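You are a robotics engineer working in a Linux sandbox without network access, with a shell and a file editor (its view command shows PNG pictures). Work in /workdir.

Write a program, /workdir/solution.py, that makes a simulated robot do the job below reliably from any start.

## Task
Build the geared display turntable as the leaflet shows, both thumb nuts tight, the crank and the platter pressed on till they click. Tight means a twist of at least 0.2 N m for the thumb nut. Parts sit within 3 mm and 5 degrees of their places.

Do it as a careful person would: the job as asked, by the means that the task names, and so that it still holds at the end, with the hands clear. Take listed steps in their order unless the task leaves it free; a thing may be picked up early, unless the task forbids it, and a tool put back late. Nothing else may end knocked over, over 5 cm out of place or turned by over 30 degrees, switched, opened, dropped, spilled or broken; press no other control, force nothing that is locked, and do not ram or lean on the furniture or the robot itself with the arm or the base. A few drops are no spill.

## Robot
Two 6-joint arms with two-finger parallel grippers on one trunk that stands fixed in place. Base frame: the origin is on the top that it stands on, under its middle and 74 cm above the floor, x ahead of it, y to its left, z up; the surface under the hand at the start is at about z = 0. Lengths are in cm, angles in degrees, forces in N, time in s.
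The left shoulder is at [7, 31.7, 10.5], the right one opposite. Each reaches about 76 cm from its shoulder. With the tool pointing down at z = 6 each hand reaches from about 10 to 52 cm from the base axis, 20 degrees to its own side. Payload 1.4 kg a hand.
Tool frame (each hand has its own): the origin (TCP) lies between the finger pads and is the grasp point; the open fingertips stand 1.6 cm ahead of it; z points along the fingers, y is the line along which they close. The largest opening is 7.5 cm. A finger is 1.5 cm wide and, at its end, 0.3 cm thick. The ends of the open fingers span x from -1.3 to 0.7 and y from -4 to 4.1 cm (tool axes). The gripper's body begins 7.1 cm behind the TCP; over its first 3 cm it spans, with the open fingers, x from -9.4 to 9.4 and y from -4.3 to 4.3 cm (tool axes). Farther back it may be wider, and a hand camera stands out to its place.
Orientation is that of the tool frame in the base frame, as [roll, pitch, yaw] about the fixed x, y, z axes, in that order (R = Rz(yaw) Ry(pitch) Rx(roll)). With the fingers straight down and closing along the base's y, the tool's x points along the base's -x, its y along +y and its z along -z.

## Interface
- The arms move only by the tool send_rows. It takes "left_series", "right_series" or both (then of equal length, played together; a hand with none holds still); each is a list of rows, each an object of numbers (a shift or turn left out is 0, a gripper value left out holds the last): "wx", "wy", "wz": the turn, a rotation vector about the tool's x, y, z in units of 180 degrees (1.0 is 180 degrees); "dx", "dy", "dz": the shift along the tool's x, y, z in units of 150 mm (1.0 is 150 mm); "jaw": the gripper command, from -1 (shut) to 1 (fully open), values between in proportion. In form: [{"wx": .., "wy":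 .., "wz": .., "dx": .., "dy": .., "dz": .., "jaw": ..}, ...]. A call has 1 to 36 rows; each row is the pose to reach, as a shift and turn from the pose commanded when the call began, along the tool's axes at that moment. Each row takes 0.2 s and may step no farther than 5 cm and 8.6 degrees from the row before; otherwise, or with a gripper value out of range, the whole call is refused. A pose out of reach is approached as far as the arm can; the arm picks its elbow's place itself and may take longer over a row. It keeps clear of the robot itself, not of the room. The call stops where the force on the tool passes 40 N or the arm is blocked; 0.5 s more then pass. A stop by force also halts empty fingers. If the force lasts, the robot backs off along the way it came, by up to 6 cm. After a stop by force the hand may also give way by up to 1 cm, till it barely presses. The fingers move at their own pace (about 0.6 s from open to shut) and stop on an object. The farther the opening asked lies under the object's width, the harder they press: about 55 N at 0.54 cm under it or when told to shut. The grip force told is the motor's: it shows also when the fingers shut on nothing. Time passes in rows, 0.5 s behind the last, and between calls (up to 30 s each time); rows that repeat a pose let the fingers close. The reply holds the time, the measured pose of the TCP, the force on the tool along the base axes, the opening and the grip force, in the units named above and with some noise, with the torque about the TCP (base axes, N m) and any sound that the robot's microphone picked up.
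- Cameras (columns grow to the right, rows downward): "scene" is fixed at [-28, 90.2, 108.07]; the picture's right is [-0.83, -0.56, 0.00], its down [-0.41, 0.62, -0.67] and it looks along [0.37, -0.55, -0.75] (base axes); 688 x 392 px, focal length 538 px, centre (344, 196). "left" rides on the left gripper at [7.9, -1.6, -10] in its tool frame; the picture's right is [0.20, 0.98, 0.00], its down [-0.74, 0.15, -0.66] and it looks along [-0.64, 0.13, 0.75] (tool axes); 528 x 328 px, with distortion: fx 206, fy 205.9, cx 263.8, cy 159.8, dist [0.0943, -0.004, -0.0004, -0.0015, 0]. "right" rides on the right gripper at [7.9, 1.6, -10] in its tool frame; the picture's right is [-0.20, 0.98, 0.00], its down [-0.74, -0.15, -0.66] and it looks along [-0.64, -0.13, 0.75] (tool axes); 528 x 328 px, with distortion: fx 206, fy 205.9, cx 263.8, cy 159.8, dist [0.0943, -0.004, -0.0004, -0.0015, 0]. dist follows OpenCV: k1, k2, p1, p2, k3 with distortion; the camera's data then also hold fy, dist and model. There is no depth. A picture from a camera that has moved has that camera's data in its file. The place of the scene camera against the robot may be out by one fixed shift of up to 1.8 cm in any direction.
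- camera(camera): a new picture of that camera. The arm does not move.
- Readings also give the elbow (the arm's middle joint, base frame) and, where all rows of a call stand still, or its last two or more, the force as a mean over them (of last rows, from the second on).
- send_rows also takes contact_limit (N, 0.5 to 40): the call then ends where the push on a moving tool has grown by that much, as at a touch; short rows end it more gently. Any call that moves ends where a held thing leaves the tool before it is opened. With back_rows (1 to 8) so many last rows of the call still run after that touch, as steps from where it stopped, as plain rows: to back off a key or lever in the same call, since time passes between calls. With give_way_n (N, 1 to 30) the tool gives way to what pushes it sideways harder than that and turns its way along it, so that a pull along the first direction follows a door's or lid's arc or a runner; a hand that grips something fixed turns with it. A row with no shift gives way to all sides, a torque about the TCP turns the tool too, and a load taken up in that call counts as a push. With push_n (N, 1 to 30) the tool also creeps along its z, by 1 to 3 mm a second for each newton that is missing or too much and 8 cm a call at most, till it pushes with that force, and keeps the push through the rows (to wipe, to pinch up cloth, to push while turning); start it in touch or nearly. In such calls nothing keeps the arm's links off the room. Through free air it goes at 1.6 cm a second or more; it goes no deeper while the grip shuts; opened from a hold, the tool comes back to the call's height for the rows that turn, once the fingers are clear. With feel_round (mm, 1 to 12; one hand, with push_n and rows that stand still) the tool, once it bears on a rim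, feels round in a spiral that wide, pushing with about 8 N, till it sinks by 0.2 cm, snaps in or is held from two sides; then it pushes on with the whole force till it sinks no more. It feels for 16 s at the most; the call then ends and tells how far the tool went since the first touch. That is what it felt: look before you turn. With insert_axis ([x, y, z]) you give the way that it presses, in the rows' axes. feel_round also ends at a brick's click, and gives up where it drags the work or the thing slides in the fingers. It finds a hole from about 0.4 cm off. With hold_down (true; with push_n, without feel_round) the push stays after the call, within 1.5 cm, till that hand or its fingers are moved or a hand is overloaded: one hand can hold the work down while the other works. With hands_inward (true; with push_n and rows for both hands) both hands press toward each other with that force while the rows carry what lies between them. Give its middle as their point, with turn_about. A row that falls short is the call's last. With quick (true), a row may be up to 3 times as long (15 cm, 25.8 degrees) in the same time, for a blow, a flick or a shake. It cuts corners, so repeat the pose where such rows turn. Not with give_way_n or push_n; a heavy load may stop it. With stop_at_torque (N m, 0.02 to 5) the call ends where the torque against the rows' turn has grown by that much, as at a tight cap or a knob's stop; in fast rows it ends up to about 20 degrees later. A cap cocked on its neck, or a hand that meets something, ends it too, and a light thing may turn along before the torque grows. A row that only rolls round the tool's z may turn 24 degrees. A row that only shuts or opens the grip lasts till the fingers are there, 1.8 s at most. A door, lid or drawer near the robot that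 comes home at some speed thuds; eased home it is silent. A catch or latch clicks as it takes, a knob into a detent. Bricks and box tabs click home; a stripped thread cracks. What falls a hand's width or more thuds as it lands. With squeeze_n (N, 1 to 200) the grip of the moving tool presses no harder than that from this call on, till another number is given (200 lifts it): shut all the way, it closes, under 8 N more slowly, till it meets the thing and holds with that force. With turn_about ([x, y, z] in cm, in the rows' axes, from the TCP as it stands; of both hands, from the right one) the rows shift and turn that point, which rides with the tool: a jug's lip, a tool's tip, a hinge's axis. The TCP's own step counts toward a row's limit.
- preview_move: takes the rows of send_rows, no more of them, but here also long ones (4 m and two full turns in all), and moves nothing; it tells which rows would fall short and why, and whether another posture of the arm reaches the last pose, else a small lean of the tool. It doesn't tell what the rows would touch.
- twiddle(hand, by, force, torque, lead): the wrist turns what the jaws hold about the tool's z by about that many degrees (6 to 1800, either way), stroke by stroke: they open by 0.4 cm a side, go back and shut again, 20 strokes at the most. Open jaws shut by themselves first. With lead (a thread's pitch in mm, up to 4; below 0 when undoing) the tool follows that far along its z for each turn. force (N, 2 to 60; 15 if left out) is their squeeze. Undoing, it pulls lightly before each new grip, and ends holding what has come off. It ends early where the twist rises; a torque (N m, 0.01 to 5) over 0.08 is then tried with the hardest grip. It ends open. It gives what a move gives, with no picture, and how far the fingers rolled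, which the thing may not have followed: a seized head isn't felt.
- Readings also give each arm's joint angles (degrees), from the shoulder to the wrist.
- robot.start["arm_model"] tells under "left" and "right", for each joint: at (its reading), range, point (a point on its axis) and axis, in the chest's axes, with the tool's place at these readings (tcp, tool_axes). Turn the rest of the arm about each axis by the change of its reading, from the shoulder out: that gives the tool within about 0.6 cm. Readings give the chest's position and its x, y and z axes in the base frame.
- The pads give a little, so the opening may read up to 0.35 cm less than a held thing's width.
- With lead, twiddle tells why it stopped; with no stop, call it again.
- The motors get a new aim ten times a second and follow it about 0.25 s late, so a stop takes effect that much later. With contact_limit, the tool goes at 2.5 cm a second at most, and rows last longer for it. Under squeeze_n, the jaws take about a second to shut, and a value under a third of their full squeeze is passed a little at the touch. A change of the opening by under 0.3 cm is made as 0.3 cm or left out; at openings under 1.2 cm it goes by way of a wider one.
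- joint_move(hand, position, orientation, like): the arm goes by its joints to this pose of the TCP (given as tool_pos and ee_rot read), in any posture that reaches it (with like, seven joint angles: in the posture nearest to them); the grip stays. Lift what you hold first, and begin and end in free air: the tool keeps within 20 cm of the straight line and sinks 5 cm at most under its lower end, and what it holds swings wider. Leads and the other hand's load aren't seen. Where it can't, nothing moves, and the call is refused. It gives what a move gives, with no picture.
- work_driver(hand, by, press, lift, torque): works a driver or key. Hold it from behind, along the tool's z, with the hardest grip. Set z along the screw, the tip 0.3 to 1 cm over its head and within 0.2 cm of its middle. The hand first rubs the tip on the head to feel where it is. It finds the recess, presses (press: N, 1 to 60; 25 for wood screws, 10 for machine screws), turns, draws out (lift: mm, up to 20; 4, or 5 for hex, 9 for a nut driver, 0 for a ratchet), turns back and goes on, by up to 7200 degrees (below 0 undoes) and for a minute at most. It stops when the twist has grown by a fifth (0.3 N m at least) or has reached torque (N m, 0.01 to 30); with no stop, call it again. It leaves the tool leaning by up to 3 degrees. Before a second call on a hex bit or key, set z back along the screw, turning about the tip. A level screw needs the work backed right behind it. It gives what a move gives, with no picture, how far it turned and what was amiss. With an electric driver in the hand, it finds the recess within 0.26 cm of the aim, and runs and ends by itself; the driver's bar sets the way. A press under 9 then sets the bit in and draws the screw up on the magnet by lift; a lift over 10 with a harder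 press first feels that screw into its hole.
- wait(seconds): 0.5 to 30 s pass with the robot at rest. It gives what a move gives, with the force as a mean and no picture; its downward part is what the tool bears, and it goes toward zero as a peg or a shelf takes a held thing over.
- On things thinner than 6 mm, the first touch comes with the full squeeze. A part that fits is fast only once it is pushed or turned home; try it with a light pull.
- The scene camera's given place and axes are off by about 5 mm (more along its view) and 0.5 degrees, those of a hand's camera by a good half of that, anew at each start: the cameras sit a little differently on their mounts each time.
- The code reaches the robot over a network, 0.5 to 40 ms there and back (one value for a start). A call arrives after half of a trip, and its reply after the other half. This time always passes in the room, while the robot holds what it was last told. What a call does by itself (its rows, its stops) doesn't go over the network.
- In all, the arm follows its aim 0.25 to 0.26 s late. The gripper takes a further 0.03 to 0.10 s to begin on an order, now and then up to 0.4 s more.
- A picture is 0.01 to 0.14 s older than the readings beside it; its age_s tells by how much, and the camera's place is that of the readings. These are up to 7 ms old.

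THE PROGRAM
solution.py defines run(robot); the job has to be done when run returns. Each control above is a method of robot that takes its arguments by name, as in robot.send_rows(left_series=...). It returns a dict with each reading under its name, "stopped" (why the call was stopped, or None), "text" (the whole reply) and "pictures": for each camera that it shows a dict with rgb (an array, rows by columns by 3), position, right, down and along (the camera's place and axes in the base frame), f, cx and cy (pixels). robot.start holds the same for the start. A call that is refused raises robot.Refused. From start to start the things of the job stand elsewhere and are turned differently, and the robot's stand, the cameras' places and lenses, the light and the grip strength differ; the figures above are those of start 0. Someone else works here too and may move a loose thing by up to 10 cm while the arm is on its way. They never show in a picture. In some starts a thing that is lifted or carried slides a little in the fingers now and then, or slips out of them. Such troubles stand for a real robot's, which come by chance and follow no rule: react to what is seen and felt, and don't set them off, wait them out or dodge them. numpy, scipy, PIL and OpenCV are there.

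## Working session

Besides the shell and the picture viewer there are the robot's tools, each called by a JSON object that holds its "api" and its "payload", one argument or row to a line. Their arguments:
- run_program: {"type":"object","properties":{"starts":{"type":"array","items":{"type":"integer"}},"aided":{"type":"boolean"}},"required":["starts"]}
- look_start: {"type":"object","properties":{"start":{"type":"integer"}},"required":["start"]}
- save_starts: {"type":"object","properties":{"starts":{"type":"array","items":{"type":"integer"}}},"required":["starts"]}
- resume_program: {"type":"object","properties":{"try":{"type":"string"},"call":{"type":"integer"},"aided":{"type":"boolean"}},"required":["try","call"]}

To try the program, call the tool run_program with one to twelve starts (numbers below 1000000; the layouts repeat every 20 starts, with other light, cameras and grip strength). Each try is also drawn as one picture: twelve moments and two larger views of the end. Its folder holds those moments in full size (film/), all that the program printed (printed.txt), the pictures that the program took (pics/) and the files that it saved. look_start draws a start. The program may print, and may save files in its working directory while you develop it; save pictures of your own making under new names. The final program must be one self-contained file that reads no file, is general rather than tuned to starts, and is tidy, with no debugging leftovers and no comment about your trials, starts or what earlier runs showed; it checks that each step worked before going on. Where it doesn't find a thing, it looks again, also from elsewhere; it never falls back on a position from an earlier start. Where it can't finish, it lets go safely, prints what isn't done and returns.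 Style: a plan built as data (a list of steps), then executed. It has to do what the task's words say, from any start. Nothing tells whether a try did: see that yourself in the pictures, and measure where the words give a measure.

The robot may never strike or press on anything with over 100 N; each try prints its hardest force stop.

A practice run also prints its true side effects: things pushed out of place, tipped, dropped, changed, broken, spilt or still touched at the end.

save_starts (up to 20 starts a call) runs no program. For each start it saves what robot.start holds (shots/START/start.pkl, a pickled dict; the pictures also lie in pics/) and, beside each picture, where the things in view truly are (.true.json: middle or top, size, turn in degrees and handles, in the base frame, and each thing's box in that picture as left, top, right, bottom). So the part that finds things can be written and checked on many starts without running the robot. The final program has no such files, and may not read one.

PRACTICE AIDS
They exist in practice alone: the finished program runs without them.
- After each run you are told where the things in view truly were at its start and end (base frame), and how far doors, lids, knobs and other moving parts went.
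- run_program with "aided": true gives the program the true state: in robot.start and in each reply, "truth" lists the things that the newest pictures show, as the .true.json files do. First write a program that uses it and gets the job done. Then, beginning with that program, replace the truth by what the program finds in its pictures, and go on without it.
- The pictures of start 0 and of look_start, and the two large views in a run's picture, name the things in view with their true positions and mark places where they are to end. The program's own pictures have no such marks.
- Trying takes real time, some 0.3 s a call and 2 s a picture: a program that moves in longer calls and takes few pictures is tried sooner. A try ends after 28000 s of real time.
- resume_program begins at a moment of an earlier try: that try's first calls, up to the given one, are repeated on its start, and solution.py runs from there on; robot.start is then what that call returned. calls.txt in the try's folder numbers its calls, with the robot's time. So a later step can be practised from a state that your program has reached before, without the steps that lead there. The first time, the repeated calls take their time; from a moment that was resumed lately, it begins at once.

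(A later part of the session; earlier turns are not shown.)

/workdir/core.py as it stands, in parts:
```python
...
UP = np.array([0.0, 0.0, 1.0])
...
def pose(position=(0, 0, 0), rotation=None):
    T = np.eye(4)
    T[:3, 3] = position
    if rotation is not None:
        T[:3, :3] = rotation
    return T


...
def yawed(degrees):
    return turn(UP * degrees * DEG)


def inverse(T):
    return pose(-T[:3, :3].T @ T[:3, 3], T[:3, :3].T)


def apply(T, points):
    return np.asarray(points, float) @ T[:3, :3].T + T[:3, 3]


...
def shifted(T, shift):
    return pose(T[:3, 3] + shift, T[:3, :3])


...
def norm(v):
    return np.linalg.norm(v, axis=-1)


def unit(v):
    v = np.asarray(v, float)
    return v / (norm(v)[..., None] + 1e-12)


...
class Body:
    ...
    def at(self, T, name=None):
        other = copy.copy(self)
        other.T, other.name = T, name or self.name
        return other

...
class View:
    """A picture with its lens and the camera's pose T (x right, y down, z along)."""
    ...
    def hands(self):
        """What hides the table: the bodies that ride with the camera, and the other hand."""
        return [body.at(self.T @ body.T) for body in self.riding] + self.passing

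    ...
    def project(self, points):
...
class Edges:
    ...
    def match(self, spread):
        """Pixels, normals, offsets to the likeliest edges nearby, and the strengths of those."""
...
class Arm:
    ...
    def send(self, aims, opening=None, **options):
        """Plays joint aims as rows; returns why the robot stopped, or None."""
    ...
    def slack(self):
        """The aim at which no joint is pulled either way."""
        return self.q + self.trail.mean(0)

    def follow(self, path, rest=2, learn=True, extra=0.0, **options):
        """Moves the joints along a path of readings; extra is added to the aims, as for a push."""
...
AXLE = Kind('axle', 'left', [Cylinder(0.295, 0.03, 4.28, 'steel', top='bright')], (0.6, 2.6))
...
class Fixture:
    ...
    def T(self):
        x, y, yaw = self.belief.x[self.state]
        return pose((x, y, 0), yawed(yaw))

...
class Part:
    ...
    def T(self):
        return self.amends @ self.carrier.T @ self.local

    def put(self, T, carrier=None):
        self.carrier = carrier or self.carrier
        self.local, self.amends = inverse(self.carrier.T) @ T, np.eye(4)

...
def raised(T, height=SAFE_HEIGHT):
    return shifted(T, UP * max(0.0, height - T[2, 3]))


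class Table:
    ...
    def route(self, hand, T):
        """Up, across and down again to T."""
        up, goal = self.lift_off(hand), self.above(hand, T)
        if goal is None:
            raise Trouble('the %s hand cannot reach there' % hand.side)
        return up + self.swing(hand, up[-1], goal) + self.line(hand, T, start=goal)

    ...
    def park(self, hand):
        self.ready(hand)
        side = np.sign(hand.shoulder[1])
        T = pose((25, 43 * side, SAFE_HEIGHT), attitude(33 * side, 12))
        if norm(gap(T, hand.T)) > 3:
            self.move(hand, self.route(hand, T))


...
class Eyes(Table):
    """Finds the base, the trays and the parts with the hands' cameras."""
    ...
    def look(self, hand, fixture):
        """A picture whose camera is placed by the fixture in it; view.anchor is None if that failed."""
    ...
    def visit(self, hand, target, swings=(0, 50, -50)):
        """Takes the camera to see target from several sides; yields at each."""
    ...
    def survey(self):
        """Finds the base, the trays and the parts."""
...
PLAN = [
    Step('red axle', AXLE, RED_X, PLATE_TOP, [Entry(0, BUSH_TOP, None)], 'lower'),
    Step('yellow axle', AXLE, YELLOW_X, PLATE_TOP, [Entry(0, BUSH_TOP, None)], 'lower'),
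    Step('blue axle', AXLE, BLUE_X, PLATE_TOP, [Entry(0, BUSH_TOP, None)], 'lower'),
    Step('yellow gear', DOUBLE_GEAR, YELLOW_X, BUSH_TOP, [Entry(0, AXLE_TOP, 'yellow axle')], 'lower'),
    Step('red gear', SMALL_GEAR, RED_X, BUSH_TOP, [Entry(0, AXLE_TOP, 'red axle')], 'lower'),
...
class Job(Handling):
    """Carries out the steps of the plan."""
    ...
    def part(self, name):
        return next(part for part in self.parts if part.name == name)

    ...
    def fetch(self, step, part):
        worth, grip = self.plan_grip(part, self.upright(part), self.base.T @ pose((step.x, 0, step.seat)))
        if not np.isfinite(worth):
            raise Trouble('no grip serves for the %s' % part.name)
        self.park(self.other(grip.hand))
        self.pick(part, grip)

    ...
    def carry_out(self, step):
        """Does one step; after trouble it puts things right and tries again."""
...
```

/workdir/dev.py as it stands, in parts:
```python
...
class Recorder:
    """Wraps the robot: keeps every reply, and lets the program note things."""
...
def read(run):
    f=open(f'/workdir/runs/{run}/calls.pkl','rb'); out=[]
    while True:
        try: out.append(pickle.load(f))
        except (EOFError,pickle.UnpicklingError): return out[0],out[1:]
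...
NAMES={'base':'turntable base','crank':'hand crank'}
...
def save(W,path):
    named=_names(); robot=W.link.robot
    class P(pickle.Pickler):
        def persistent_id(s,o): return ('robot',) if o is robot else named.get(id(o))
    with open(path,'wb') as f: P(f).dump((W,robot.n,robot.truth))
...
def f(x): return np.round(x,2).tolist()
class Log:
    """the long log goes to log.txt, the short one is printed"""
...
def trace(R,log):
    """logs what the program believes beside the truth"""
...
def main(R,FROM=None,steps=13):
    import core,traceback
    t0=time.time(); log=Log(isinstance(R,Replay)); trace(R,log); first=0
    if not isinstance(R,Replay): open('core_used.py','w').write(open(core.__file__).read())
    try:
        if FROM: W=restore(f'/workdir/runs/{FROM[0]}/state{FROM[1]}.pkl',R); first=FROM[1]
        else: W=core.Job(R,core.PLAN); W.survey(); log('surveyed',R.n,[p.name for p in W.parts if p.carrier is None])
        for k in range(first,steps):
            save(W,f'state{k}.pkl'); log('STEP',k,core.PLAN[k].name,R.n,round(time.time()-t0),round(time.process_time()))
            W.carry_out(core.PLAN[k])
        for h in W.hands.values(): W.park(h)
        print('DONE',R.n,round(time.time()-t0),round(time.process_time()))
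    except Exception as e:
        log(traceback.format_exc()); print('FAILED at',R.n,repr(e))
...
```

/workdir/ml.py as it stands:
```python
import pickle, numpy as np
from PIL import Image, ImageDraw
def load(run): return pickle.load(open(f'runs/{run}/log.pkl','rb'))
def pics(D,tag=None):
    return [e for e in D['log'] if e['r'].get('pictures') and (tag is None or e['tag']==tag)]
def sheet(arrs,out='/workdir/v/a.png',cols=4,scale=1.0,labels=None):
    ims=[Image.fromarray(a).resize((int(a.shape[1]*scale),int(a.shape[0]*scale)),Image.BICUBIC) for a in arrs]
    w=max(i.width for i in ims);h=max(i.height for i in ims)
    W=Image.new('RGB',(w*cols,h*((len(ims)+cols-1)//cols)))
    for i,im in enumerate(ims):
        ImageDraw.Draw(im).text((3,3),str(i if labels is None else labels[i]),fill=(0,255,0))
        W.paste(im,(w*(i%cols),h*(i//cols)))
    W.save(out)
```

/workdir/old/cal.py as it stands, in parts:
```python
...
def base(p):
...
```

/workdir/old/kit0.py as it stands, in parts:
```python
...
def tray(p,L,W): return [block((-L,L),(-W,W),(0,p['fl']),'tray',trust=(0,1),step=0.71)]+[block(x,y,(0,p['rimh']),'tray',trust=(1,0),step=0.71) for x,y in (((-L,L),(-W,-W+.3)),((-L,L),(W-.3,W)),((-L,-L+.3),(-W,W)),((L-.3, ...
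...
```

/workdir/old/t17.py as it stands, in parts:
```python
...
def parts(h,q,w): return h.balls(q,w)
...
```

```bash
cd /workdir; cat > t41.py <<'E'
import dev,sys,numpy as np
# path of the part around each trouble
for run,name,a,b in (('027_start49','thumb nut',600,800),('027_start49','platter',900,1060),('027_start56','spacer',330,470),('027_start51','thumb nut',690,800),('026_start46','bridge',470,560),('026_start46','thumb nut',600,960)):
    start,calls=dev.read(run); seen=[]; print(run,name)
    for n in range(a,b):
        nm,kw,r=calls[n-1]
        if r.get('stopped'): print('   stop',n,r['stopped'][:40],[r[s+'_tool_pos'] for s in('left','right') if s+'_series' in kw],r.get('heard'))
        for t in r.get('truth') or []:
            if t['name']==name and t['centre'][2]<2.6 and not any(np.linalg.norm(np.subtract(t['centre'],c))<.6 for c in seen):
                seen.append(t['centre']); print('  ',n,t['centre'],t['yaw'],t['tilt'])
E
python t41.py; grep -h -B1 -A3 "TROUBLE" runs/027_start49/log.txt runs/027_start56/log.txt | cut -c1-120
```

```text
027_start49 thumb nut
   600 [23.1, -14.0, 1.2] -90.0 0
   600 [23.1, -19.2, 1.2] -90.0 0
   793 [18.1, -24.5, 1.2] -103.0 0
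   795 [17.1, -25.7, 1.2] -104.0 0
027_start49 platter
   900 [30.6, -30.6, 2.3] -1.0 0
027_start56 spacer
   330 [30.1, 35.7, 1.8] 132.0 0
   330 [25.3, 22.3, 1.8] 111.0 0
   466 [31.2, 28.8, 1.8] 142.0 0
   468 [31.6, 26.2, 1.8] 141.0 0
027_start51 thumb nut
   690 [33.3, -12.3, 1.2] 2.0 0
026_start46 bridge
   470 [22.2, -15.0, 1.7] -96.0 0
   stop 480 stopped in row 4 (right hand): the held  [[22.41, -11.82, 10.86]] None
   480 [22.7, -14.4, 1.7] -99.0 0
026_start46 thumb nut
   600 [28.8, -7.2, 1.2] -96.0 0
   600 [28.3, -12.4, 1.2] -96.0 0
   stop 637 stopped in row 8 (left hand): the held t [[27.67, -9.81, 13.52]] None
   637 [29.7, -12.2, 1.2] -112.0 0
   stands 794 False [22.4, -19.69, 0.51] 1.01 err [-0.7, -0.48, 0.01]
  pick 792 794 TROUBLE the second thumb nut is not where it was
  grip 8.95 ('right', [0.0, 0.0, 0.45], -10, 81.41, -30.83)
   stands 808 True [16.26, -25.97, 0.47] 0.54 err [-0.85, -0.27, -0.03]
   stands 810 True [16.25, -25.93, 0.45] 1.0 err [-0.85, -0.22, -0.04]
--
   stands 1016 False [24.12, -32.06, 0.5] 1.08 err [-6.46, -1.49, -0.0]
  pick 1014 1016 TROUBLE the platter is not where it was
  grip 11.17 ('right', [0.0, 0.0, 1.9], 10, -3.41, 74.41)
   stands 1030 True [29.59, -31.43, 0.41] 1.83 err [-0.95, -0.85, -0.09]
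   stands 1032 True [29.58, -31.43, 0.39] 1.48 err [-0.97, -0.83, -0.11]
--
   stands 467 False [29.71, 36.74, 0.49] 0.95 err [-0.41, 1.03, -0.06]
  pick 465 467 TROUBLE the second spacer is not where it was
  grip 11.9 ('left', [0.0, 0.0, 1.35], 0, -5.93, -84.68)
   stands 481 True [31.39, 27.2, 0.47] 1.48 err [-0.24, 0.98, -0.09]
   stands 483 True [31.41, 27.15, 0.45] 1.44 err [-0.21, 0.94, -0.1]
```

```bash
cd /workdir; grep -h -B3 -A5 "TROUBLE" runs/027_start51/log.txt | cut -c1-140; python - <<'E'
import dev,glob,os
for d in sorted(glob.glob('runs/02[67]_start*')):
    run=os.path.basename(d); s,c=dev.read(run)
    ev=[(n,r['stopped'][:60]) for n,(nm,kw,r) in enumerate(c,1) if r.get('stopped')]
    heard=[(n,r['heard']) for n,(nm,kw,r) in enumerate(c,1) if r.get('heard') and r['heard']!='snap']
    if ev or heard: print(run,ev,heard)
E
grep -c "\*$" runs/027_start*/log.txt
```

```text
  start_thread 809 813 [8.8, -0.0, 5.22] 0.63 err [-0.04, 0.02, 0.02] tilt 0.0
  let_go 813 818 [8.74, 0.03, 5.21] 1.42 err [-0.09, 0.04, 0.01] tilt 0.0
  strokes right 10 [155.68, -24.32]
  screw 818 890 TROUBLE the right hand was stopped: stopped in row 22 (right hand): the held thing left the tool; the commanded pose is now 
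  strokes right 10 [155.68, -24.32]
  tighten 912 920 True
  screw 896 921 [8.8, 0.0, 4.68] 0.0 err [-0.03, 0.03, 0.08] tilt 0.0
STEP 11 crank 921 3033 459
  grip 10.17 ('right', [0.0, 0.0, 0.3], 0, 25.79, 153.35)
026_start46 [(480, 'stopped in row 4 (right hand): the held thing left the tool;'), (637, 'stopped in row 8 (left hand): the held thing left the tool; ')] []
027_start50 [(719, 'stopped in row 15 (left hand): the held thing left the tool;')] []
027_start51 [(890, 'stopped in row 22 (right hand): the held thing left the tool')] []
027_start53 [(734, 'stopped in row 26 (right hand): the held thing left the tool')] []
runs/027_start47/log.txt:13
runs/027_start49/log.txt:14
runs/027_start50/log.txt:15
runs/027_start51/log.txt:13
runs/027_start52/log.txt:15
runs/027_start53/log.txt:10
runs/027_start54/log.txt:13
runs/027_start55/log.txt:16
runs/027_start56/log.txt:13
runs/027_start57/log.txt:14
```

```bash
cd /workdir; cat > t42.py <<'E'
import dev,glob,os,re,numpy as np
for d in sorted(glob.glob('runs/02[67]_start*')):
    run=os.path.basename(d); log=open(d+'/log.txt').read(); s,c=dev.read(run)
    sp=[abs(float(a)-float(b)) for a,b in re.findall(r'strokes \w+ \d+ \[(\S+), (\S+)\]',log)]
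    for (a,b),span in zip(re.findall(r'screw (\d+) (\d+)',log),sp):
        out=[]
        for n in range(int(a),int(b)):
            nm,kw,r=c[n-1]
            if kw.get('squeeze_n')==22:
                side=[k for k in kw if 'series' in k][0][:-7]; r2=c[n][2]
                out.append('%.2f'%r2[side+'_ft_torque'][2]+('!' if r2['stopped'] else ''))
            if kw.get('squeeze_n')==200: out.append('T')
        k=len([o for o in out if o!='T'])
        print(run[-2:],round(span),round(k*span/360,1),*[o.replace('0.','.') for o in out])
E
python t42.py
```

```text
42 180 6.5 .07 .08 .05 .11 .06 .04 .07 .04 .04 .09 .05 .08 T .14 T
42 180 6.5 .07 .05 .07 .05 .06 .06 .08 .05 .07 .05 .10 .08 .35 T
46 180 6.5 .03 .02 .04 .09 .05 .07 .04 .06 .05 .10 .02 .06 .14 T
46 180 6.5 .09 .05 .01 .07 .06 .06 .05 .07 .05 .06 .04 .11 T .19 T
47 180 6.5 .08 .04 .05 .08 .08 .06 .05 .07 .06 .03 .04 .05 .19 T
47 180 6.5 .08 .08 .06 .05 .04 .04 .05 .05 .06 .08 .07 .16 T .09 T
49 174 6.3 .02 .06 .03 .07 .08 .01 .04 .08 .06 .04 .07 .07 .25 T
49 180 6.5 .08 .05 .06 .10 .05 .08 .06 .03 .04 .08 .06 .08 .18 T
50 180 6.0 .09 .08 .08 .05 .00 .06 .05 .07 .07 .09 .04 .16 T
50 180 0.5 .22 T
50 180 0.5 .05!
51 156 6.5 .05 .08 .08 .07 .06 .09 .05 .07 .09 .05 .03 .01 .09 .10 .32 T
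51 180 6.5 .07 .07 .09 .03 .08 .09 .06 .10 .07 .04 .05 .04 .03!
51 180 0.5 .13 T
52 168 6.5 .05 .07 .06 .05 .06 .06 .06 .09 .05 .06 .06 .09 .08 .15 T
52 180 6.5 .08 .02 .09 .05 .06 .04 .07 .03 .04 .04 .03 T .11 T .17 T
53 180 6.5 .05 .06 .03 .05 .05 .06 .07 .07 .04 .06 .04 .16 T -.01!
53 180 0.5 .20 T
53 180 0.5 .23 T
54 156 6.1 .07 .07 .06 .10 .05 .06 .04 .02 .05 .07 .02 .11 .09 T .23 T
54 180 6.5 .05 .04 .08 .10 .04 .07 .05 .08 .08 .09 .09 .10 .22 T
55 162 7.7 .07 .07 .07 .09 .06 .02 .03 .04 .07 .06 .06 .07 .06 .10 .08 .10 .09 T
55 156 6.5 .08 .09 .06 .10 .05 .03 .05 .06 .07 .02 .05 .05 .06 .06 T .23 T
56 180 6.0 .07 .04 .07 .04 .06 .01 .04 .06 .06 .05 .07 T .21 T
56 180 6.0 .04 .06 .08 .02 .05 .07 .08 .11 .06 .05 .04 .20 T
57 180 6.5 .02 .08 .05 .01 .06 .05 .07 .09 .02 .02 .09 .06 .14 T
57 180 6.5 .03 .07 .04 .10 .05 .06 .05 .07 .09 .06 .04 .11 T .24 T
```

```bash
cd /workdir; cp core.py runs/027_core.py; cat > t43.py <<'E'
from tl import *
import dev,core,sys,rp,glob,os,io,contextlib
from multiprocessing import Pool
def job(run):
    out=[]
    for k in range(13):
        if not os.path.exists(f'runs/{run}/state{k}.pkl'): break
        W,R=dev.at(run,k); rec=[]; orig=core.Eyes.fit_part
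        def fit_part(s,part,views,T,root,thorough=True,slip=None):
            fit=orig(s,part,views,T,root,thorough,slip); rec.append((sys._getframe(1).f_code.co_name,R.n,part.name,len(views),fit.share,fit.found,(inverse(s.base.T)@fit.T))); return fit
        core.Eyes.fit_part=fit_part
        try:
            with contextlib.redirect_stdout(io.StringIO()): W.carry_out(PLAN[k])
        except (dev.Done,core.Trouble) as e: pass
        core.Eyes.fit_part=orig; out.append(rec)
    return out
if __name__=='__main__':
    runs=[os.path.basename(d) for d in sorted(glob.glob('runs/027_start*'))]
    with Pool(2) as p: res=dict(zip(runs,p.map(job,runs,1)))
    pickle.dump(res,open('v/fits027.pkl','wb'))
E
(time python t43.py) > v/t43.log 2>&1 &
sleep 1; echo started
```

```text
started
```

```bash
cd /workdir; cat > exp1.py <<'E'
import dev,core,numpy as np,time,traceback
from core import *
def main(R):
    log=dev.Log(); dev.trace(R,log); open('core_used.py','w').write(open(core.__file__).read())
    W=Job(R,PLAN); W.survey(); rng=np.random.default_rng(int(abs(W.base.T[0,3])*1e4))
    for k in (0,6,4,1,5,7,3,2,9,11,8,10,12):
        step,part=PLAN[k],W.parts[k]
        try:
            W.fetch(step,part); hand=part.carrier; tray=W.trays[part.kind.side]
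            way=W.route(hand,raised(shifted(hand.T,unit(W.base.T[:3,3]*(1,1,0)-hand.T[:3,3]*(1,1,0))*15)))
            cut=int(rng.integers(0,min(len(way)-2,7)))
            hand.follow(way[:cut+1],rest=0); z=part.T[2,3]
            hand.follow(way[cut+1:cut+3],opening=part.kind.width+2.5)
            last=part.T[:3,3]*(1,1,0); part.put(part.T,tray); dev.save(W,f'state{k}.pkl'); part.carrier=None; n=R.n
            for _ in W.visit(hand,last+UP): W.look(hand,tray)
            L=[t for t in R.truth if t['name']==dev.NAMES.get(part.kind.name,part.kind.name)]
            log('DROP',k,n,R.n,round(z,1),[(dev.f(apply(inverse(tray.T),t['centre'])),t['tilt']) for t in L])
            W.park(hand)
        except Exception as e:
            log('ERR',k,repr(e)); part.carrier=None
            for hand in W.hands.values():
                hand.send([hand.slack()]*3,opening=5); W.park(hand)
E
cat > solution.py <<'E'
import sys; sys.path.insert(0,'/workdir')
import dev, exp1
def run(robot): exp1.main(dev.Recorder(robot))
E
```

```text
(no output)
```

{"api": "run_program", "payload": {
  "starts": [58,59,60,61,62,63],
  "aided": true
}}

```text
start 58: the program ran to its end; ended at 595 s after 284 calls; force stops 0; side effects: none; picture: runs/028_start58/film.png
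truly, at the start (base frame, cm): turntable base middle [24.0, -1.1, 2.8], turned 10.0 degrees; axle middle [22.0, 16.6, 3.0], turned -95.0 degrees; small gear middle [33.4, 29.8, 2.4], turned -95.0 degrees; double gear middle [32.8, 23.2, 1.4], turned -95.0 degrees; tall gear middle [26.5, 14.1, 3.0], turned -88.0 degrees; spacer middle [27.7, 26.9, 1.8], turned -95.0 degrees; spacer middle [22.0, 29.2, 1.8], turned -87.0 degrees; bridge middle [22.6, -29.7, 1.7], turned -84.0 degrees; thumb nut middle [29.4, -19.5, 1.2], turned -112.0 degrees; thumb nut middle [35.7, -19.2, 1.2], turned 123.0 degrees; hand crank middle [29.2, -36.5, 1.9], turned -27.0 degrees; platter middle [37.6, -36.0, 2.3], turned 11.0 degrees; platter tray middle [29.8, -28.9, 0.7], turned -84.0 degrees; gear tray middle [28.8, 23.0, 1.0], turned -95.0 degrees; turntable leaflet middle [55.3, -8.4, 13.3], turned -92.0 degrees
truly, at the end (base frame, cm): turntable base middle [24.0, -1.1, 2.8], turned 10.0 degrees; axle middle [24.3, 18.6, 0.8], turned 24.0 degrees; axle middle [22.4, 20.6, 3.0], turned -94.0 degrees; axle middle [18.2, 17.0, 1.0], turned -92.0 degrees; small gear middle [33.4, 29.9, 2.4], turned -95.0 degrees; double gear middle [32.4, 20.2, 1.4], turned -95.0 degrees; tall gear middle [26.9, 13.7, 3.0], turned -88.0 degrees; spacer middle [27.7, 26.9, 1.8], turned -95.0 degrees; spacer middle [22.3, 29.2, 1.8], turned -87.0 degrees; bridge middle [22.6, -29.7, 1.7], turned -84.0 degrees; thumb nut middle [29.4, -18.2, 1.2], turned -112.0 degrees; thumb nut middle [35.7, -19.3, 1.2], turned 123.0 degrees; hand crank middle [29.2, -36.6, 1.9], turned -27.0 degrees; platter middle [37.4, -36.0, 2.3], turned 11.0 degrees; platter tray middle [29.8, -28.9, 0.7], turned -84.0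 degrees; gear tray middle [28.8, 23.0, 1.0], turned -95.0 degrees

start 59: the program ran to its end; ended at 643 s after 311 calls; force stops 0; side effects: none; picture: runs/028_start59/film.png
truly, at the start (base frame, cm): turntable base middle [26.1, 3.2, 2.8], turned -28.0 degrees; axle middle [23.0, 29.8, 3.0], turned -92.0 degrees; axle middle [22.9, 25.8, 3.0], turned -92.0 degrees; axle middle [22.7, 21.8, 3.0], turned -92.0 degrees; small gear middle [33.5, 35.5, 2.4], turned -92.0 degrees; double gear middle [33.2, 28.8, 1.4], turned -92.0 degrees; tall gear middle [32.9, 21.4, 3.0], turned -92.0 degrees; spacer middle [27.9, 32.4, 1.8], turned -92.0 degrees; spacer middle [26.7, 19.5, 1.8], turned -4.0 degrees; bridge middle [21.4, -20.1, 1.7], turned -104.0 degrees; thumb nut middle [29.1, -13.2, 1.2], turned -104.0 degrees; thumb nut middle [27.8, -18.3, 1.2], turned -104.0 degrees; hand crank middle [35.4, -16.4, 1.9], turned -104.0 degrees; platter middle [28.3, -26.4, 2.3], turned -37.0 degrees; gear tray middle [29.2, 28.5, 1.0], turned -92.0 degrees; platter tray middle [28.4, -21.8, 0.7], turned -104.0 degrees
truly, at the end (base frame, cm): turntable base middle [26.1, 3.2, 2.8], turned -28.0 degrees; axle middle [24.9, 25.2, 2.7], turned -92.0 degrees; axle middle [19.0, 26.1, 1.0], turned -92.0 degrees; axle middle [13.3, 20.9, 0.3], turned 72.0 degrees; small gear middle [33.4, 35.4, 2.3], turned -138.0 degrees; double gear middle [33.2, 28.9, 1.4], turned -92.0 degrees; tall gear middle [31.9, 15.5, 2.5], turned -106.0 degrees; spacer middle [27.9, 32.4, 1.8], turned -100.0 degrees; spacer middle [26.7, 19.7, 1.8], turned -5.0 degrees; bridge middle [22.6, -17.1, 1.7], turned -104.0 degrees; thumb nut middle [29.1, -13.4,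 1.2], turned -103.0 degrees; hand crank middle [36.9, -15.4, 2.2], turned -102.0 degrees; platter middle [28.3, -26.5, 2.3], turned -37.0 degrees; gear tray middle [29.2, 28.5, 1.0], turned -92.0 degrees; platter tray middle [28.4, -21.8, 0.7], turned -104.0 degrees

start 60: the program ran to its end; ended at 601 s after 288 calls; force stops 0; side effects: none; picture: runs/028_start60/film.png
truly, at the start (base frame, cm): turntable base middle [21.4, 14.0, 2.8], turned -41.0 degrees; axle middle [22.1, 39.8, 3.0], turned -85.0 degrees; axle middle [22.5, 35.8, 3.0], turned -85.0 degrees; axle middle [22.8, 31.8, 3.0], turned -85.0 degrees; small gear middle [31.8, 46.8, 2.4], turned -85.0 degrees; double gear middle [32.3, 40.2, 1.4], turned -85.0 degrees; tall gear middle [33.0, 32.7, 3.0], turned -85.0 degrees; spacer middle [20.5, 42.3, 1.8], turned -108.0 degrees; spacer middle [25.7, 42.5, 1.8], turned -96.0 degrees; bridge middle [21.8, -14.6, 1.7], turned -94.0 degrees; thumb nut middle [26.4, -16.5, 1.2], turned 171.0 degrees; thumb nut middle [27.8, -11.7, 1.2], turned -94.0 degrees; hand crank middle [29.7, -4.8, 1.9], turned 113.0 degrees; platter middle [32.8, -20.5, 2.3], turned -94.0 degrees; platter tray middle [29.0, -15.1, 0.7], turned -94.0 degrees; gear tray middle [28.4, 39.3, 1.0], turned -85.0 degrees
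truly, at the end (base frame, cm): turntable base middle [21.4, 14.0, 2.8], turned -41.0 degrees; axle middle [26.8, 41.1, 0.8], turned -79.0 degrees; axle middle [23.0, 34.3, 2.2], turned -112.0 degrees; axle middle [27.0, 29.0, 0.8], turned -90.0 degrees; small gear middle [31.8, 46.9, 2.4], turned -83.0 degrees; double gear middle [30.9, 39.4, 2.2], turned -88.0 degrees; tall gear middle [33.0, 32.7, 3.0], turned -82.0 degrees; spacer middle [20.5, 42.3, 1.8], turned -107.0 degrees; spacer middle [25.6, 42.5, 1.8], turned -96.0 degrees; bridge middle [21.0, -14.5, 1.7], turned -103.0 degrees; thumb nut middle [26.1, -16.6, 1.2], turned 171.0 degrees; thumb nut middle [28.5, -13.2, 1.2], turned -91.0 degrees; hand crank middle [32.9, -11.8, 1.9], turned 106.0 degrees; platter middle [32.8, -20.5, 2.3], turned -93.0 degrees; gear tray middle [28.4, 39.3, 1.0], turned -85.0 degrees; platter tray middle [29.0, -15.1, 0.7], turned -94.0 degrees

start 61: the program ran to its end; ended at 621 s after 297 calls; force stops 0; side effects: none; picture: runs/028_start61/film.png
truly, at the start (base frame, cm): turntable base middle [25.2, -2.4, 2.8], turned 18.0 degrees; axle middle [23.2, 24.8, 3.0], turned -93.0 degrees; small gear middle [33.7, 30.5, 2.4], turned -93.0 degrees; double gear middle [33.4, 23.8, 1.4], turned -93.0 degrees; tall gear middle [31.6, 13.8, 3.0], turned -34.0 degrees; spacer middle [28.1, 27.4, 1.8], turned -93.0 degrees; spacer middle [24.1, 27.6, 1.8], turned -56.0 degrees; bridge middle [21.6, -28.8, 1.7], turned -88.0 degrees; thumb nut middle [35.5, -26.1, 1.2], turned 97.0 degrees; thumb nut middle [27.2, -25.3, 1.2], turned -88.0 degrees; hand crank middle [33.9, -21.3, 1.9], turned -88.0 degrees; platter middle [30.8, -36.2,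 2.3], turned -33.0 degrees; platter tray middle [28.7, -28.5, 0.7], turned -88.0 degrees; gear tray middle [29.4, 23.5, 1.0], turned -93.0 degrees; turntable leaflet middle [52.8, -3.6, 13.3], turned -93.0 degrees
truly, at the end (base frame, cm): turntable base middle [25.2, -2.4, 2.8], turned 18.0 degrees; axle middle [26.9, 20.3, 0.8], turned -41.0 degrees; axle middle [35.0, 17.6, 0.8], turned -93.0 degrees; axle middle [22.8, 16.8, 3.0], turned -103.0 degrees; small gear middle [32.6, 30.9, 1.6], turned 145.0 degrees; double gear middle [33.4, 23.8, 1.4], turned -92.0 degrees; tall gear middle [31.8, 13.6, 3.0], turned -34.0 degrees; spacer middle [28.4, 23.1, 1.8], turned -93.0 degrees; spacer middle [25.2, 24.8, 1.8], turned -55.0 degrees; bridge middle [21.4, -28.8, 1.7], turned -87.0 degrees; thumb nut middle [35.5, -26.1, 1.2], turned 98.0 degrees; thumb nut middle [27.2, -25.3, 1.2], turned -88.0 degrees; hand crank middle [34.0, -21.3, 1.9], turned -88.0 degrees; platter middle [31.0, -36.3, 2.3], turned -33.0 degrees; platter tray middle [28.8, -28.5, 0.7], turned -88.0 degrees; gear tray middle [29.4, 23.5, 1.0], turned -93.0 degrees

start 62: the program ran to its end; ended at 630 s after 315 calls; force stops 0; side effects: none; picture: runs/028_start62/film.png
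truly, at the start (base frame, cm): turntable base middle [23.9, 7.4, 2.8], turned 161.0 degrees; small gear middle [32.5, 36.7, 2.4], turned -90.0 degrees; double gear middle [32.5, 30.0, 1.4], turned -90.0 degrees; tall gear middle [32.5, 22.5, 3.0], turned -90.0 degrees; spacer middle [24.9, 30.3, 1.8], turned -112.0 degrees; spacer middle [26.9, 20.2, 1.8], turned -73.0 degrees; bridge middle [22.3, -22.5, 1.7], turned -90.0 degrees; thumb nut middle [28.1, -14.0, 1.2], turned -90.0 degrees; thumb nut middle [27.1, -23.1, 1.2], turned 85.0 degrees; hand crank middle [35.0, -15.5, 1.9], turned -90.0 degrees; platter middle [36.0, -24.5, 2.3], turned 111.0 degrees; gear tray middle [28.5, 29.5, 1.0], turned -90.0 degrees; platter tray middle [29.5, -22.5, 0.7], turned -90.0 degrees; turntable leaflet middle [55.3, -1.1, 13.3], turned -88.0 degrees
truly, at the end (base frame, cm): turntable base middle [23.9, 7.4, 2.8], turned 161.0 degrees; axle middle [24.4, 32.4, 0.8], turned -24.0 degrees; axle middle [22.3, 26.5, 3.0], turned -75.0 degrees; axle middle [22.5, 13.4, 0.3], turned -110.0 degrees; small gear middle [32.5, 36.7, 2.4], turned -90.0 degrees; double gear middle [32.5, 30.0, 1.4], turned -90.0 degrees; tall gear middle [32.5, 22.5, 3.0], turned -87.0 degrees; spacer middle [28.0, 29.1, 1.2], turned -119.0 degrees; spacer middle [26.8, 20.3, 1.8], turned -73.0 degrees; bridge middle [22.3, -22.6, 1.7], turned -90.0 degrees; thumb nut middle [28.6, -12.1, 1.2], turned -90.0 degrees; thumb nut middle [27.1, -23.0, 1.2], turned 92.0 degrees; hand crank middle [35.0, -15.5, 1.9], turned -90.0 degrees; platter middle [35.5, -21.5, 2.3], turned 111.0 degrees; gear tray middle [28.5, 29.5, 1.0], turned -90.0 degrees; platter tray middle [29.5, -22.5, 0.7], turned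 -90.0 degrees

start 63: the program ran to its end; ended at 626 s after 302 calls; force stops 0; side effects: none; picture: runs/028_start63/film.png
truly, at the start (base frame, cm): turntable base middle [21.7, 5.9, 2.8], turned -90.0 degrees; axle middle [22.3, 30.5, 3.0], turned -90.0 degrees; axle middle [22.3, 26.5, 3.0], turned -90.0 degrees; axle middle [22.3, 22.5, 3.0], turned -90.0 degrees; small gear middle [30.6, 36.4, 2.4], turned -76.0 degrees; double gear middle [32.5, 30.0, 1.4], turned -90.0 degrees; tall gear middle [31.8, 20.6, 3.1], turned -112.0 degrees; spacer middle [26.5, 36.9, 1.8], turned 71.0 degrees; spacer middle [26.9, 31.7, 1.8], turned -158.0 degrees; bridge middle [22.3, -22.5, 1.7], turned -90.0 degrees; thumb nut middle [28.1, -14.0, 1.2], turned -90.0 degrees; thumb nut middle [26.3, -18.1, 1.2], turned -90.0 degrees; hand crank middle [35.0, -15.5, 1.9], turned -90.0 degrees; platter middle [35.4, -31.5, 2.3], turned 52.0 degrees; gear tray middle [28.5, 29.5, 1.0], turned -90.0 degrees; platter tray middle [29.5, -22.5, 0.7], turned -90.0 degrees
truly, at the end (base frame, cm): turntable base middle [21.7, 5.9, 2.8], turned -90.0 degrees; axle middle [22.3, 30.4, 3.0], turned -104.0 degrees; axle middle [18.1, 26.4, 0.9], turned 103.0 degrees; axle middle [19.3, 22.0, 1.2], turned -92.0 degrees; small gear middle [30.9, 34.8, 2.4], turned -77.0 degrees; double gear middle [32.5, 30.0, 1.4], turned -92.0 degrees; tall gear middle [30.9, 19.7, 3.0], turned -119.0 degrees; spacer middle [26.4, 36.8, 1.8], turned 75.0 degrees; spacer middle [27.0, 29.0, 1.8], turned -157.0 degrees; bridge middle [22.3, -22.5, 1.7], turned -90.0 degrees; thumb nut middle [28.1, -14.1, 1.2], turned -90.0 degrees; thumb nut middle [26.3, -18.1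, 1.2], turned -91.0 degrees; hand crank middle [35.0, -15.5, 1.9], turned -90.0 degrees; platter middle [37.0, -29.0, 2.3], turned 37.0 degrees; gear tray middle [28.5, 29.5, 1.0], turned -90.0 degrees; platter tray middle [29.5, -22.5, 0.7], turned -90.0 degrees
```

```bash
cd /workdir; cat v/t43.log; cat > t44.py <<'E'
import dev,glob,os,re,numpy as np
from core import *
def P(t): return pose((*t['centre'][:2],0),yawed(t['yaw']))
def cases():
    for d in sorted(glob.glob('runs/028_start*')):
        run=os.path.basename(d); s,c=dev.read(run)
        for k,a,b,z in re.findall(r'DROP (\d+) (\d+) (\d+) (\S+)',open(d+'/log.txt').read()):
            k,a,b=int(k),int(a),int(b); name=dev.NAMES.get(PLAN[k].kind.name,PLAN[k].kind.name)
            before=[t for n in range(max(0,a-60),a-6) for t in c[n][2].get('truth') or [] if t['name']==name]
            after=[t for n in range(a,b) for t in c[n][2].get('truth') or []]
            tray=[t for t in after if t['name']==('gear tray' if PLAN[k].kind.side=='left' else 'platter tray')][-1]
            side=[x for x in c[a-1][1] if 'series' in x][0][:-7]; at=np.array(c[a-2][2][side+'_tool_pos'])
            L=[t for t in after if t['name']==name]
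            new=[t for t in L if not any(norm(np.subtract(t['centre'],u['centre']))<.15 for u in before)] or L
            t=min(new,key=lambda t:norm(np.array(t['centre'][:2])-at[:2])) if new else None
            yield run,k,a,b,float(z),t,tray
if __name__=='__main__':
    rows={}
    for run,k,a,b,z,t,tray in cases():
        rows.setdefault(PLAN[k].kind.name,[]).append(f"{run[-2:]}/{k} h{z:.0f} "+('-' if t is None else f"{apply(inverse(P(tray)),t['centre']).round(1).tolist()} t{t['tilt']}").replace(', ',','))
    for k,v in rows.items(): print(k,' | '.join(v))
E
python t44.py; grep -h ERR runs/028*/log.txt
```

```text
axle 58/0 h10 [5.6,-3.7,1.7] t64 | 58/1 h9 [2.9,-6.2,3.0] t0 | 58/2 h6 [6.9,-10.0,1.0] t69 | 59/0 h9 [3.4,-4.2,2.7] t0 | 59/1 h8 [2.8,-10.1,1.0] t110 | 59/2 h9 [8.2,-15.6,0.3] t90 | 60/0 h7 [-1.5,-1.1,0.8] t90 | 60/1 h9 [4.5,-5.8,2.2] t90 | 60/2 h9 [10.1,-2.3,0.8] t90 | 61/0 h9 [3.2,-2.3,0.8] t90 | 61/1 h10 [5.6,6.0,0.8] t90 | 61/2 h4 [7.0,-6.2,3.0] t0 | 62/0 h9 [-2.7,-3.6,0.8] t90 | 62/1 h9 [3.0,-6.2,3.0] t0 | 62/2 h9 [16.1,-6.0,0.3] t90 | 63/0 h6 [-1.0,-6.2,3.0] t0 | 63/1 h8 [3.2,-10.2,1.0] t109 | 63/2 h4 [7.5,-9.2,1.2] t90
spacer 58/6 h7 [-5.6,-7.0,1.8] t0 | 58/7 h9 [-3.8,-1.4,1.8] t0 | 59/6 h9 [-3.9,-1.4,1.8] t0 | 59/7 h9 [9.0,-2.2,1.8] t0 | 60/6 h7 [-3.4,-2.5,1.8] t0 | 60/7 h7 [-3.7,-7.6,1.8] t0 | 61/6 h10 [-1.2,-4.3,1.8] t0 | 61/7 h10 [0.5,-1.0,1.8] t0 | 62/6 h5 [9.2,-1.7,1.8] t0 | 62/7 h9 [0.4,-0.5,1.2] t90 | 63/6 h10 [0.5,-1.5,1.8] t0 | 63/7 h9 [-7.3,-2.1,1.8] t0
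small gear 58/4 h6 [-7.2,4.0,2.4] t0 | 59/4 h10 [-7.0,3.9,2.3] t81 | 60/4 h9 [-7.3,4.0,2.4] t0 | 61/4 h9 [-7.6,2.8,1.6] t107 | 62/4 h4 [-7.2,4.0,2.4] t0 | 63/4 h10 [-5.3,2.4,2.4] t0
tall gear 58/5 h5 [9.4,-1.1,3.0] t0 | 59/5 h9 [12.9,3.2,2.5] t0 | 60/5 h3 [7.0,4.0,3.0] t0 | 61/5 h5 [9.7,2.9,3.0] t0 | 62/5 h8 [7.0,4.0,3.0] t0 | 63/5 h9 [9.7,2.4,3.0] t0
double gear 58/3 h11 [2.5,3.8,1.4] t0 | 59/3 h9 [-0.5,4.0,1.4] t0 | 60/3 h5 [0.1,2.5,2.2] t18 | 61/3 h9 [-0.5,4.0,1.4] t0 | 62/3 h11 [-0.5,4.0,1.4] t0 | 63/3 h7 [-0.5,4.0,1.4] t0
thumb nut 58/9 h11 [-10.7,0.7,1.2] t0 | 58/10 h11 [-8.9,6.9,1.2] t0 | 59/9 h9 [-3.4,-1.2,1.2] t0 | 59/10 h9 [-8.3,-1.4,1.2] t0 | 60/9 h11 [1.7,-2.8,1.2] t0 | 60/10 h11 [-1.9,-0.6,1.2] t0 | 61/9 h6 [-3.3,-1.4,1.2] t0 | 61/10 h8 [-2.2,6.8,1.2] t0 | 62/9 h11 [-10.4,-0.9,1.2] t0 | 62/10 h4 [0.5,-2.4,1.2] t0 | 63/9 h4 [-4.4,-3.2,1.2] t0
crank 58/11 h6 [7.6,-1.4,1.9] t0 | 59/11 h10 [-8.3,6.7,2.2] t22 | 61/11 h9 [-7.0,5.4,1.9] t0 | 62/11 h8 [-7.0,5.5,1.9] t0 | 63/11 h7 [-7.0,5.5,1.9] t0
platter 58/12 h7 [7.9,6.8,2.3] t0 | 59/12 h8 [4.6,1.0,2.3] t0 | 60/12 h3 [5.1,4.2,2.3] t0 | 61/12 h10 [7.9,1.9,2.3] t0 | 62/12 h10 [-1.0,6.0,2.3] t0 | 63/12 h10 [6.5,7.5,2.3] t0
bridge 59/8 h12 [-3.2,-6.8,1.7] t0 | 60/8 h7 [-0.0,-8.0,1.7] t0 | 62/8 h10 [0.1,-7.2,1.7] t0 | 63/8 h7 [-0.0,-7.2,1.7] t0
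ERR 8 Trouble('the right hand cannot reach there')
ERR 11 Trouble('the crank is not where it was')
ERR 8 Trouble('the right hand cannot reach there')
ERR 10 Trouble('the right hand cannot reach there')
```

```bash
cd /workdir; grep -h -B2 "ERR" runs/028_start58/log.txt runs/028_start63/log.txt | cut -c1-120; cat > t45.py <<'E'
from tl import *
import dev,t44
ims=[];lab=[];last=None
for run,k,a,b,z,t,tray in t44.cases():
    if PLAN[k].kind is AXLE and t and t['centre'][2]<2.9:
        if run!=last: s,c=dev.read(run); last=run
        for n in range(a,b):
            if c[n][0]=='camera':
                v=View(c[n][2]['pictures']['left']); p=v.project(np.array(t['centre'])); x,y=np.clip(p,(50,45),(478,283)).astype(int)
                ims.append(v.raw[y-45:y+45,x-50:x+50].astype(np.uint8)); lab.append(f'{run[-2:]}/{k} {n+1}')
sheet(ims,cols=9,scale=1.3,labels=lab)
E
python t45.py
```

```text
   stands 237 True [21.88, -29.91, 1.46] 1.01 err [-0.71, -0.21, 0.02]
  pick 231 240 2.51
ERR 8 Trouble('the right hand cannot reach there')
--
   stands 267 True [28.73, -13.56, 0.31] 3.62 err [0.68, 0.46, -0.19]
  pick 261 270 2.46
ERR 10 Trouble('the right hand cannot reach there')
```

View /workdir/v/a.png

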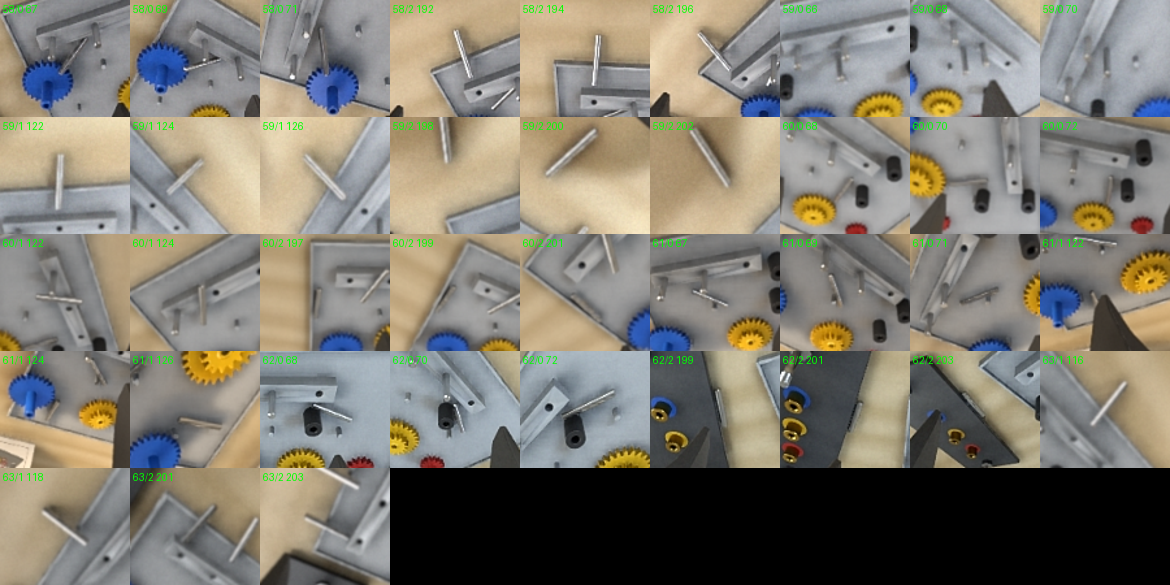

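```bash
cd /workdir; cat v/t43.log; grep -h -A0 "^  enter\|^  lower\|^  let_go" runs/027_start*/log.txt | awk '{print}' > /dev/null; python - <<'E'
import re,glob,numpy as np,collections
D=collections.defaultdict(list); S=collections.Counter()
for f in sorted(glob.glob('runs/027_start*/log.txt')):
    step=None;k=0
    for l in open(f):
        m=re.match(r'STEP (\d+)',l)
        if m: step=int(m[1]);k=0
        m=re.match(r'  (enter|lower|let_go) \d+ \d+ \[(\S+), (\S+), (\S+)\] (\S+) err \[(\S+), (\S+), (\S+)\]',l)
        if m: D[step,m[1]].append((float(m[4]),float(m[8]),float(m[5])))
        if l.startswith('  grip'): k=0
        m=re.match(r'   stands \d+ (\w+)',l)
        if m: k+=1; S[k,m[1]]+=1; (m[1]=='False') and print(f[-15:-8],step,k,end='; ')
print(S)
for k in sorted(D):
    a=np.array(D[k]); print(k,'z %.2f..%.2f'%(a[:,0].min(),a[:,0].max()),'err %.2f..%.2f'%(a[:,1].min(),a[:,1].max()),'lean<%.1f'%a[:,2].max())
E
```

```text
start49 10 1; start49 12 1; start50 1 3; start50 2 2; start56 7 1; Counter({(1, 'True'): 124, (2, 'True'): 123, (3, 'True'): 123, (1, 'False'): 3, (3, 'False'): 1, (2, 'False'): 1})
(0, 'enter') z 1.28..2.08 err -0.28..0.17 lean<1.6
(0, 'let_go') z 0.93..1.39 err -0.03..0.43 lean<0.9
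(0, 'lower') z 0.87..1.05 err -0.36..0.09 lean<1.1
(1, 'enter') z 1.46..2.04 err -0.42..0.18 lean<1.1
(1, 'let_go') z 0.92..1.09 err -0.04..0.13 lean<6.4
(1, 'lower') z 0.95..1.10 err -0.51..0.19 lean<6.2
(2, 'enter') z 1.51..2.07 err -0.08..0.20 lean<1.4
(2, 'let_go') z 0.89..1.06 err -0.07..0.10 lean<0.9
(2, 'lower') z 0.85..1.22 err -0.11..0.10 lean<0.8
(3, 'enter') z 4.64..4.99 err 0.11..0.29 lean<1.9
(3, 'let_go') z 2.28..2.33 err 0.08..0.13 lean<0.8
(3, 'lower') z 2.29..2.35 err 0.04..0.15 lean<0.9
(4, 'enter') z 4.56..4.99 err 0.08..0.24 lean<1.7
(4, 'let_go') z 2.31..2.38 err 0.09..0.16 lean<0.7
(4, 'lower') z 2.31..2.40 err 0.09..0.18 lean<0.6
(5, 'enter') z 4.62..5.02 err 0.06..0.19 lean<1.1
(5, 'let_go') z 2.29..2.35 err 0.08..0.14 lean<0.6
(5, 'lower') z 2.30..2.35 err 0.04..0.14 lean<0.8
(6, 'enter') z 4.86..5.38 err 0.07..0.32 lean<1.2
(6, 'let_go') z 1.65..1.82 err -0.01..0.16 lean<0.9
(6, 'lower') z 1.66..1.80 err -0.00..0.14 lean<0.7
(7, 'enter') z 4.72..5.26 err 0.09..0.26 lean<1.8
(7, 'let_go') z 1.70..1.78 err 0.04..0.12 lean<0.9
(7, 'lower') z 1.72..1.81 err 0.06..0.15 lean<1.1
(8, 'enter') z 4.96..7.04 err 0.05..0.33 lean<2.6
(8, 'let_go') z 4.17..4.26 err 0.03..0.11 lean<2.6
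(8, 'lower') z 4.20..4.36 err 0.06..0.17 lean<1.7
(9, 'enter') z 5.13..5.30 err -0.07..0.10 lean<1.4
(9, 'let_go') z 5.01..5.26 err -0.19..0.06 lean<2.3
(10, 'enter') z 5.18..5.30 err -0.01..0.10 lean<1.3
(10, 'let_go') z 5.18..5.26 err -0.02..0.06 lean<1.9
(11, 'enter') z 5.63..5.81 err 0.03..0.37 lean<1.6
(11, 'let_go') z 5.21..5.68 err -0.01..0.45 lean<3.0
(12, 'enter') z 6.70..6.93 err -0.11..0.01 lean<0.9
(12, 'let_go') z 6.37..6.48 err -0.03..0.08 lean<0.8
```

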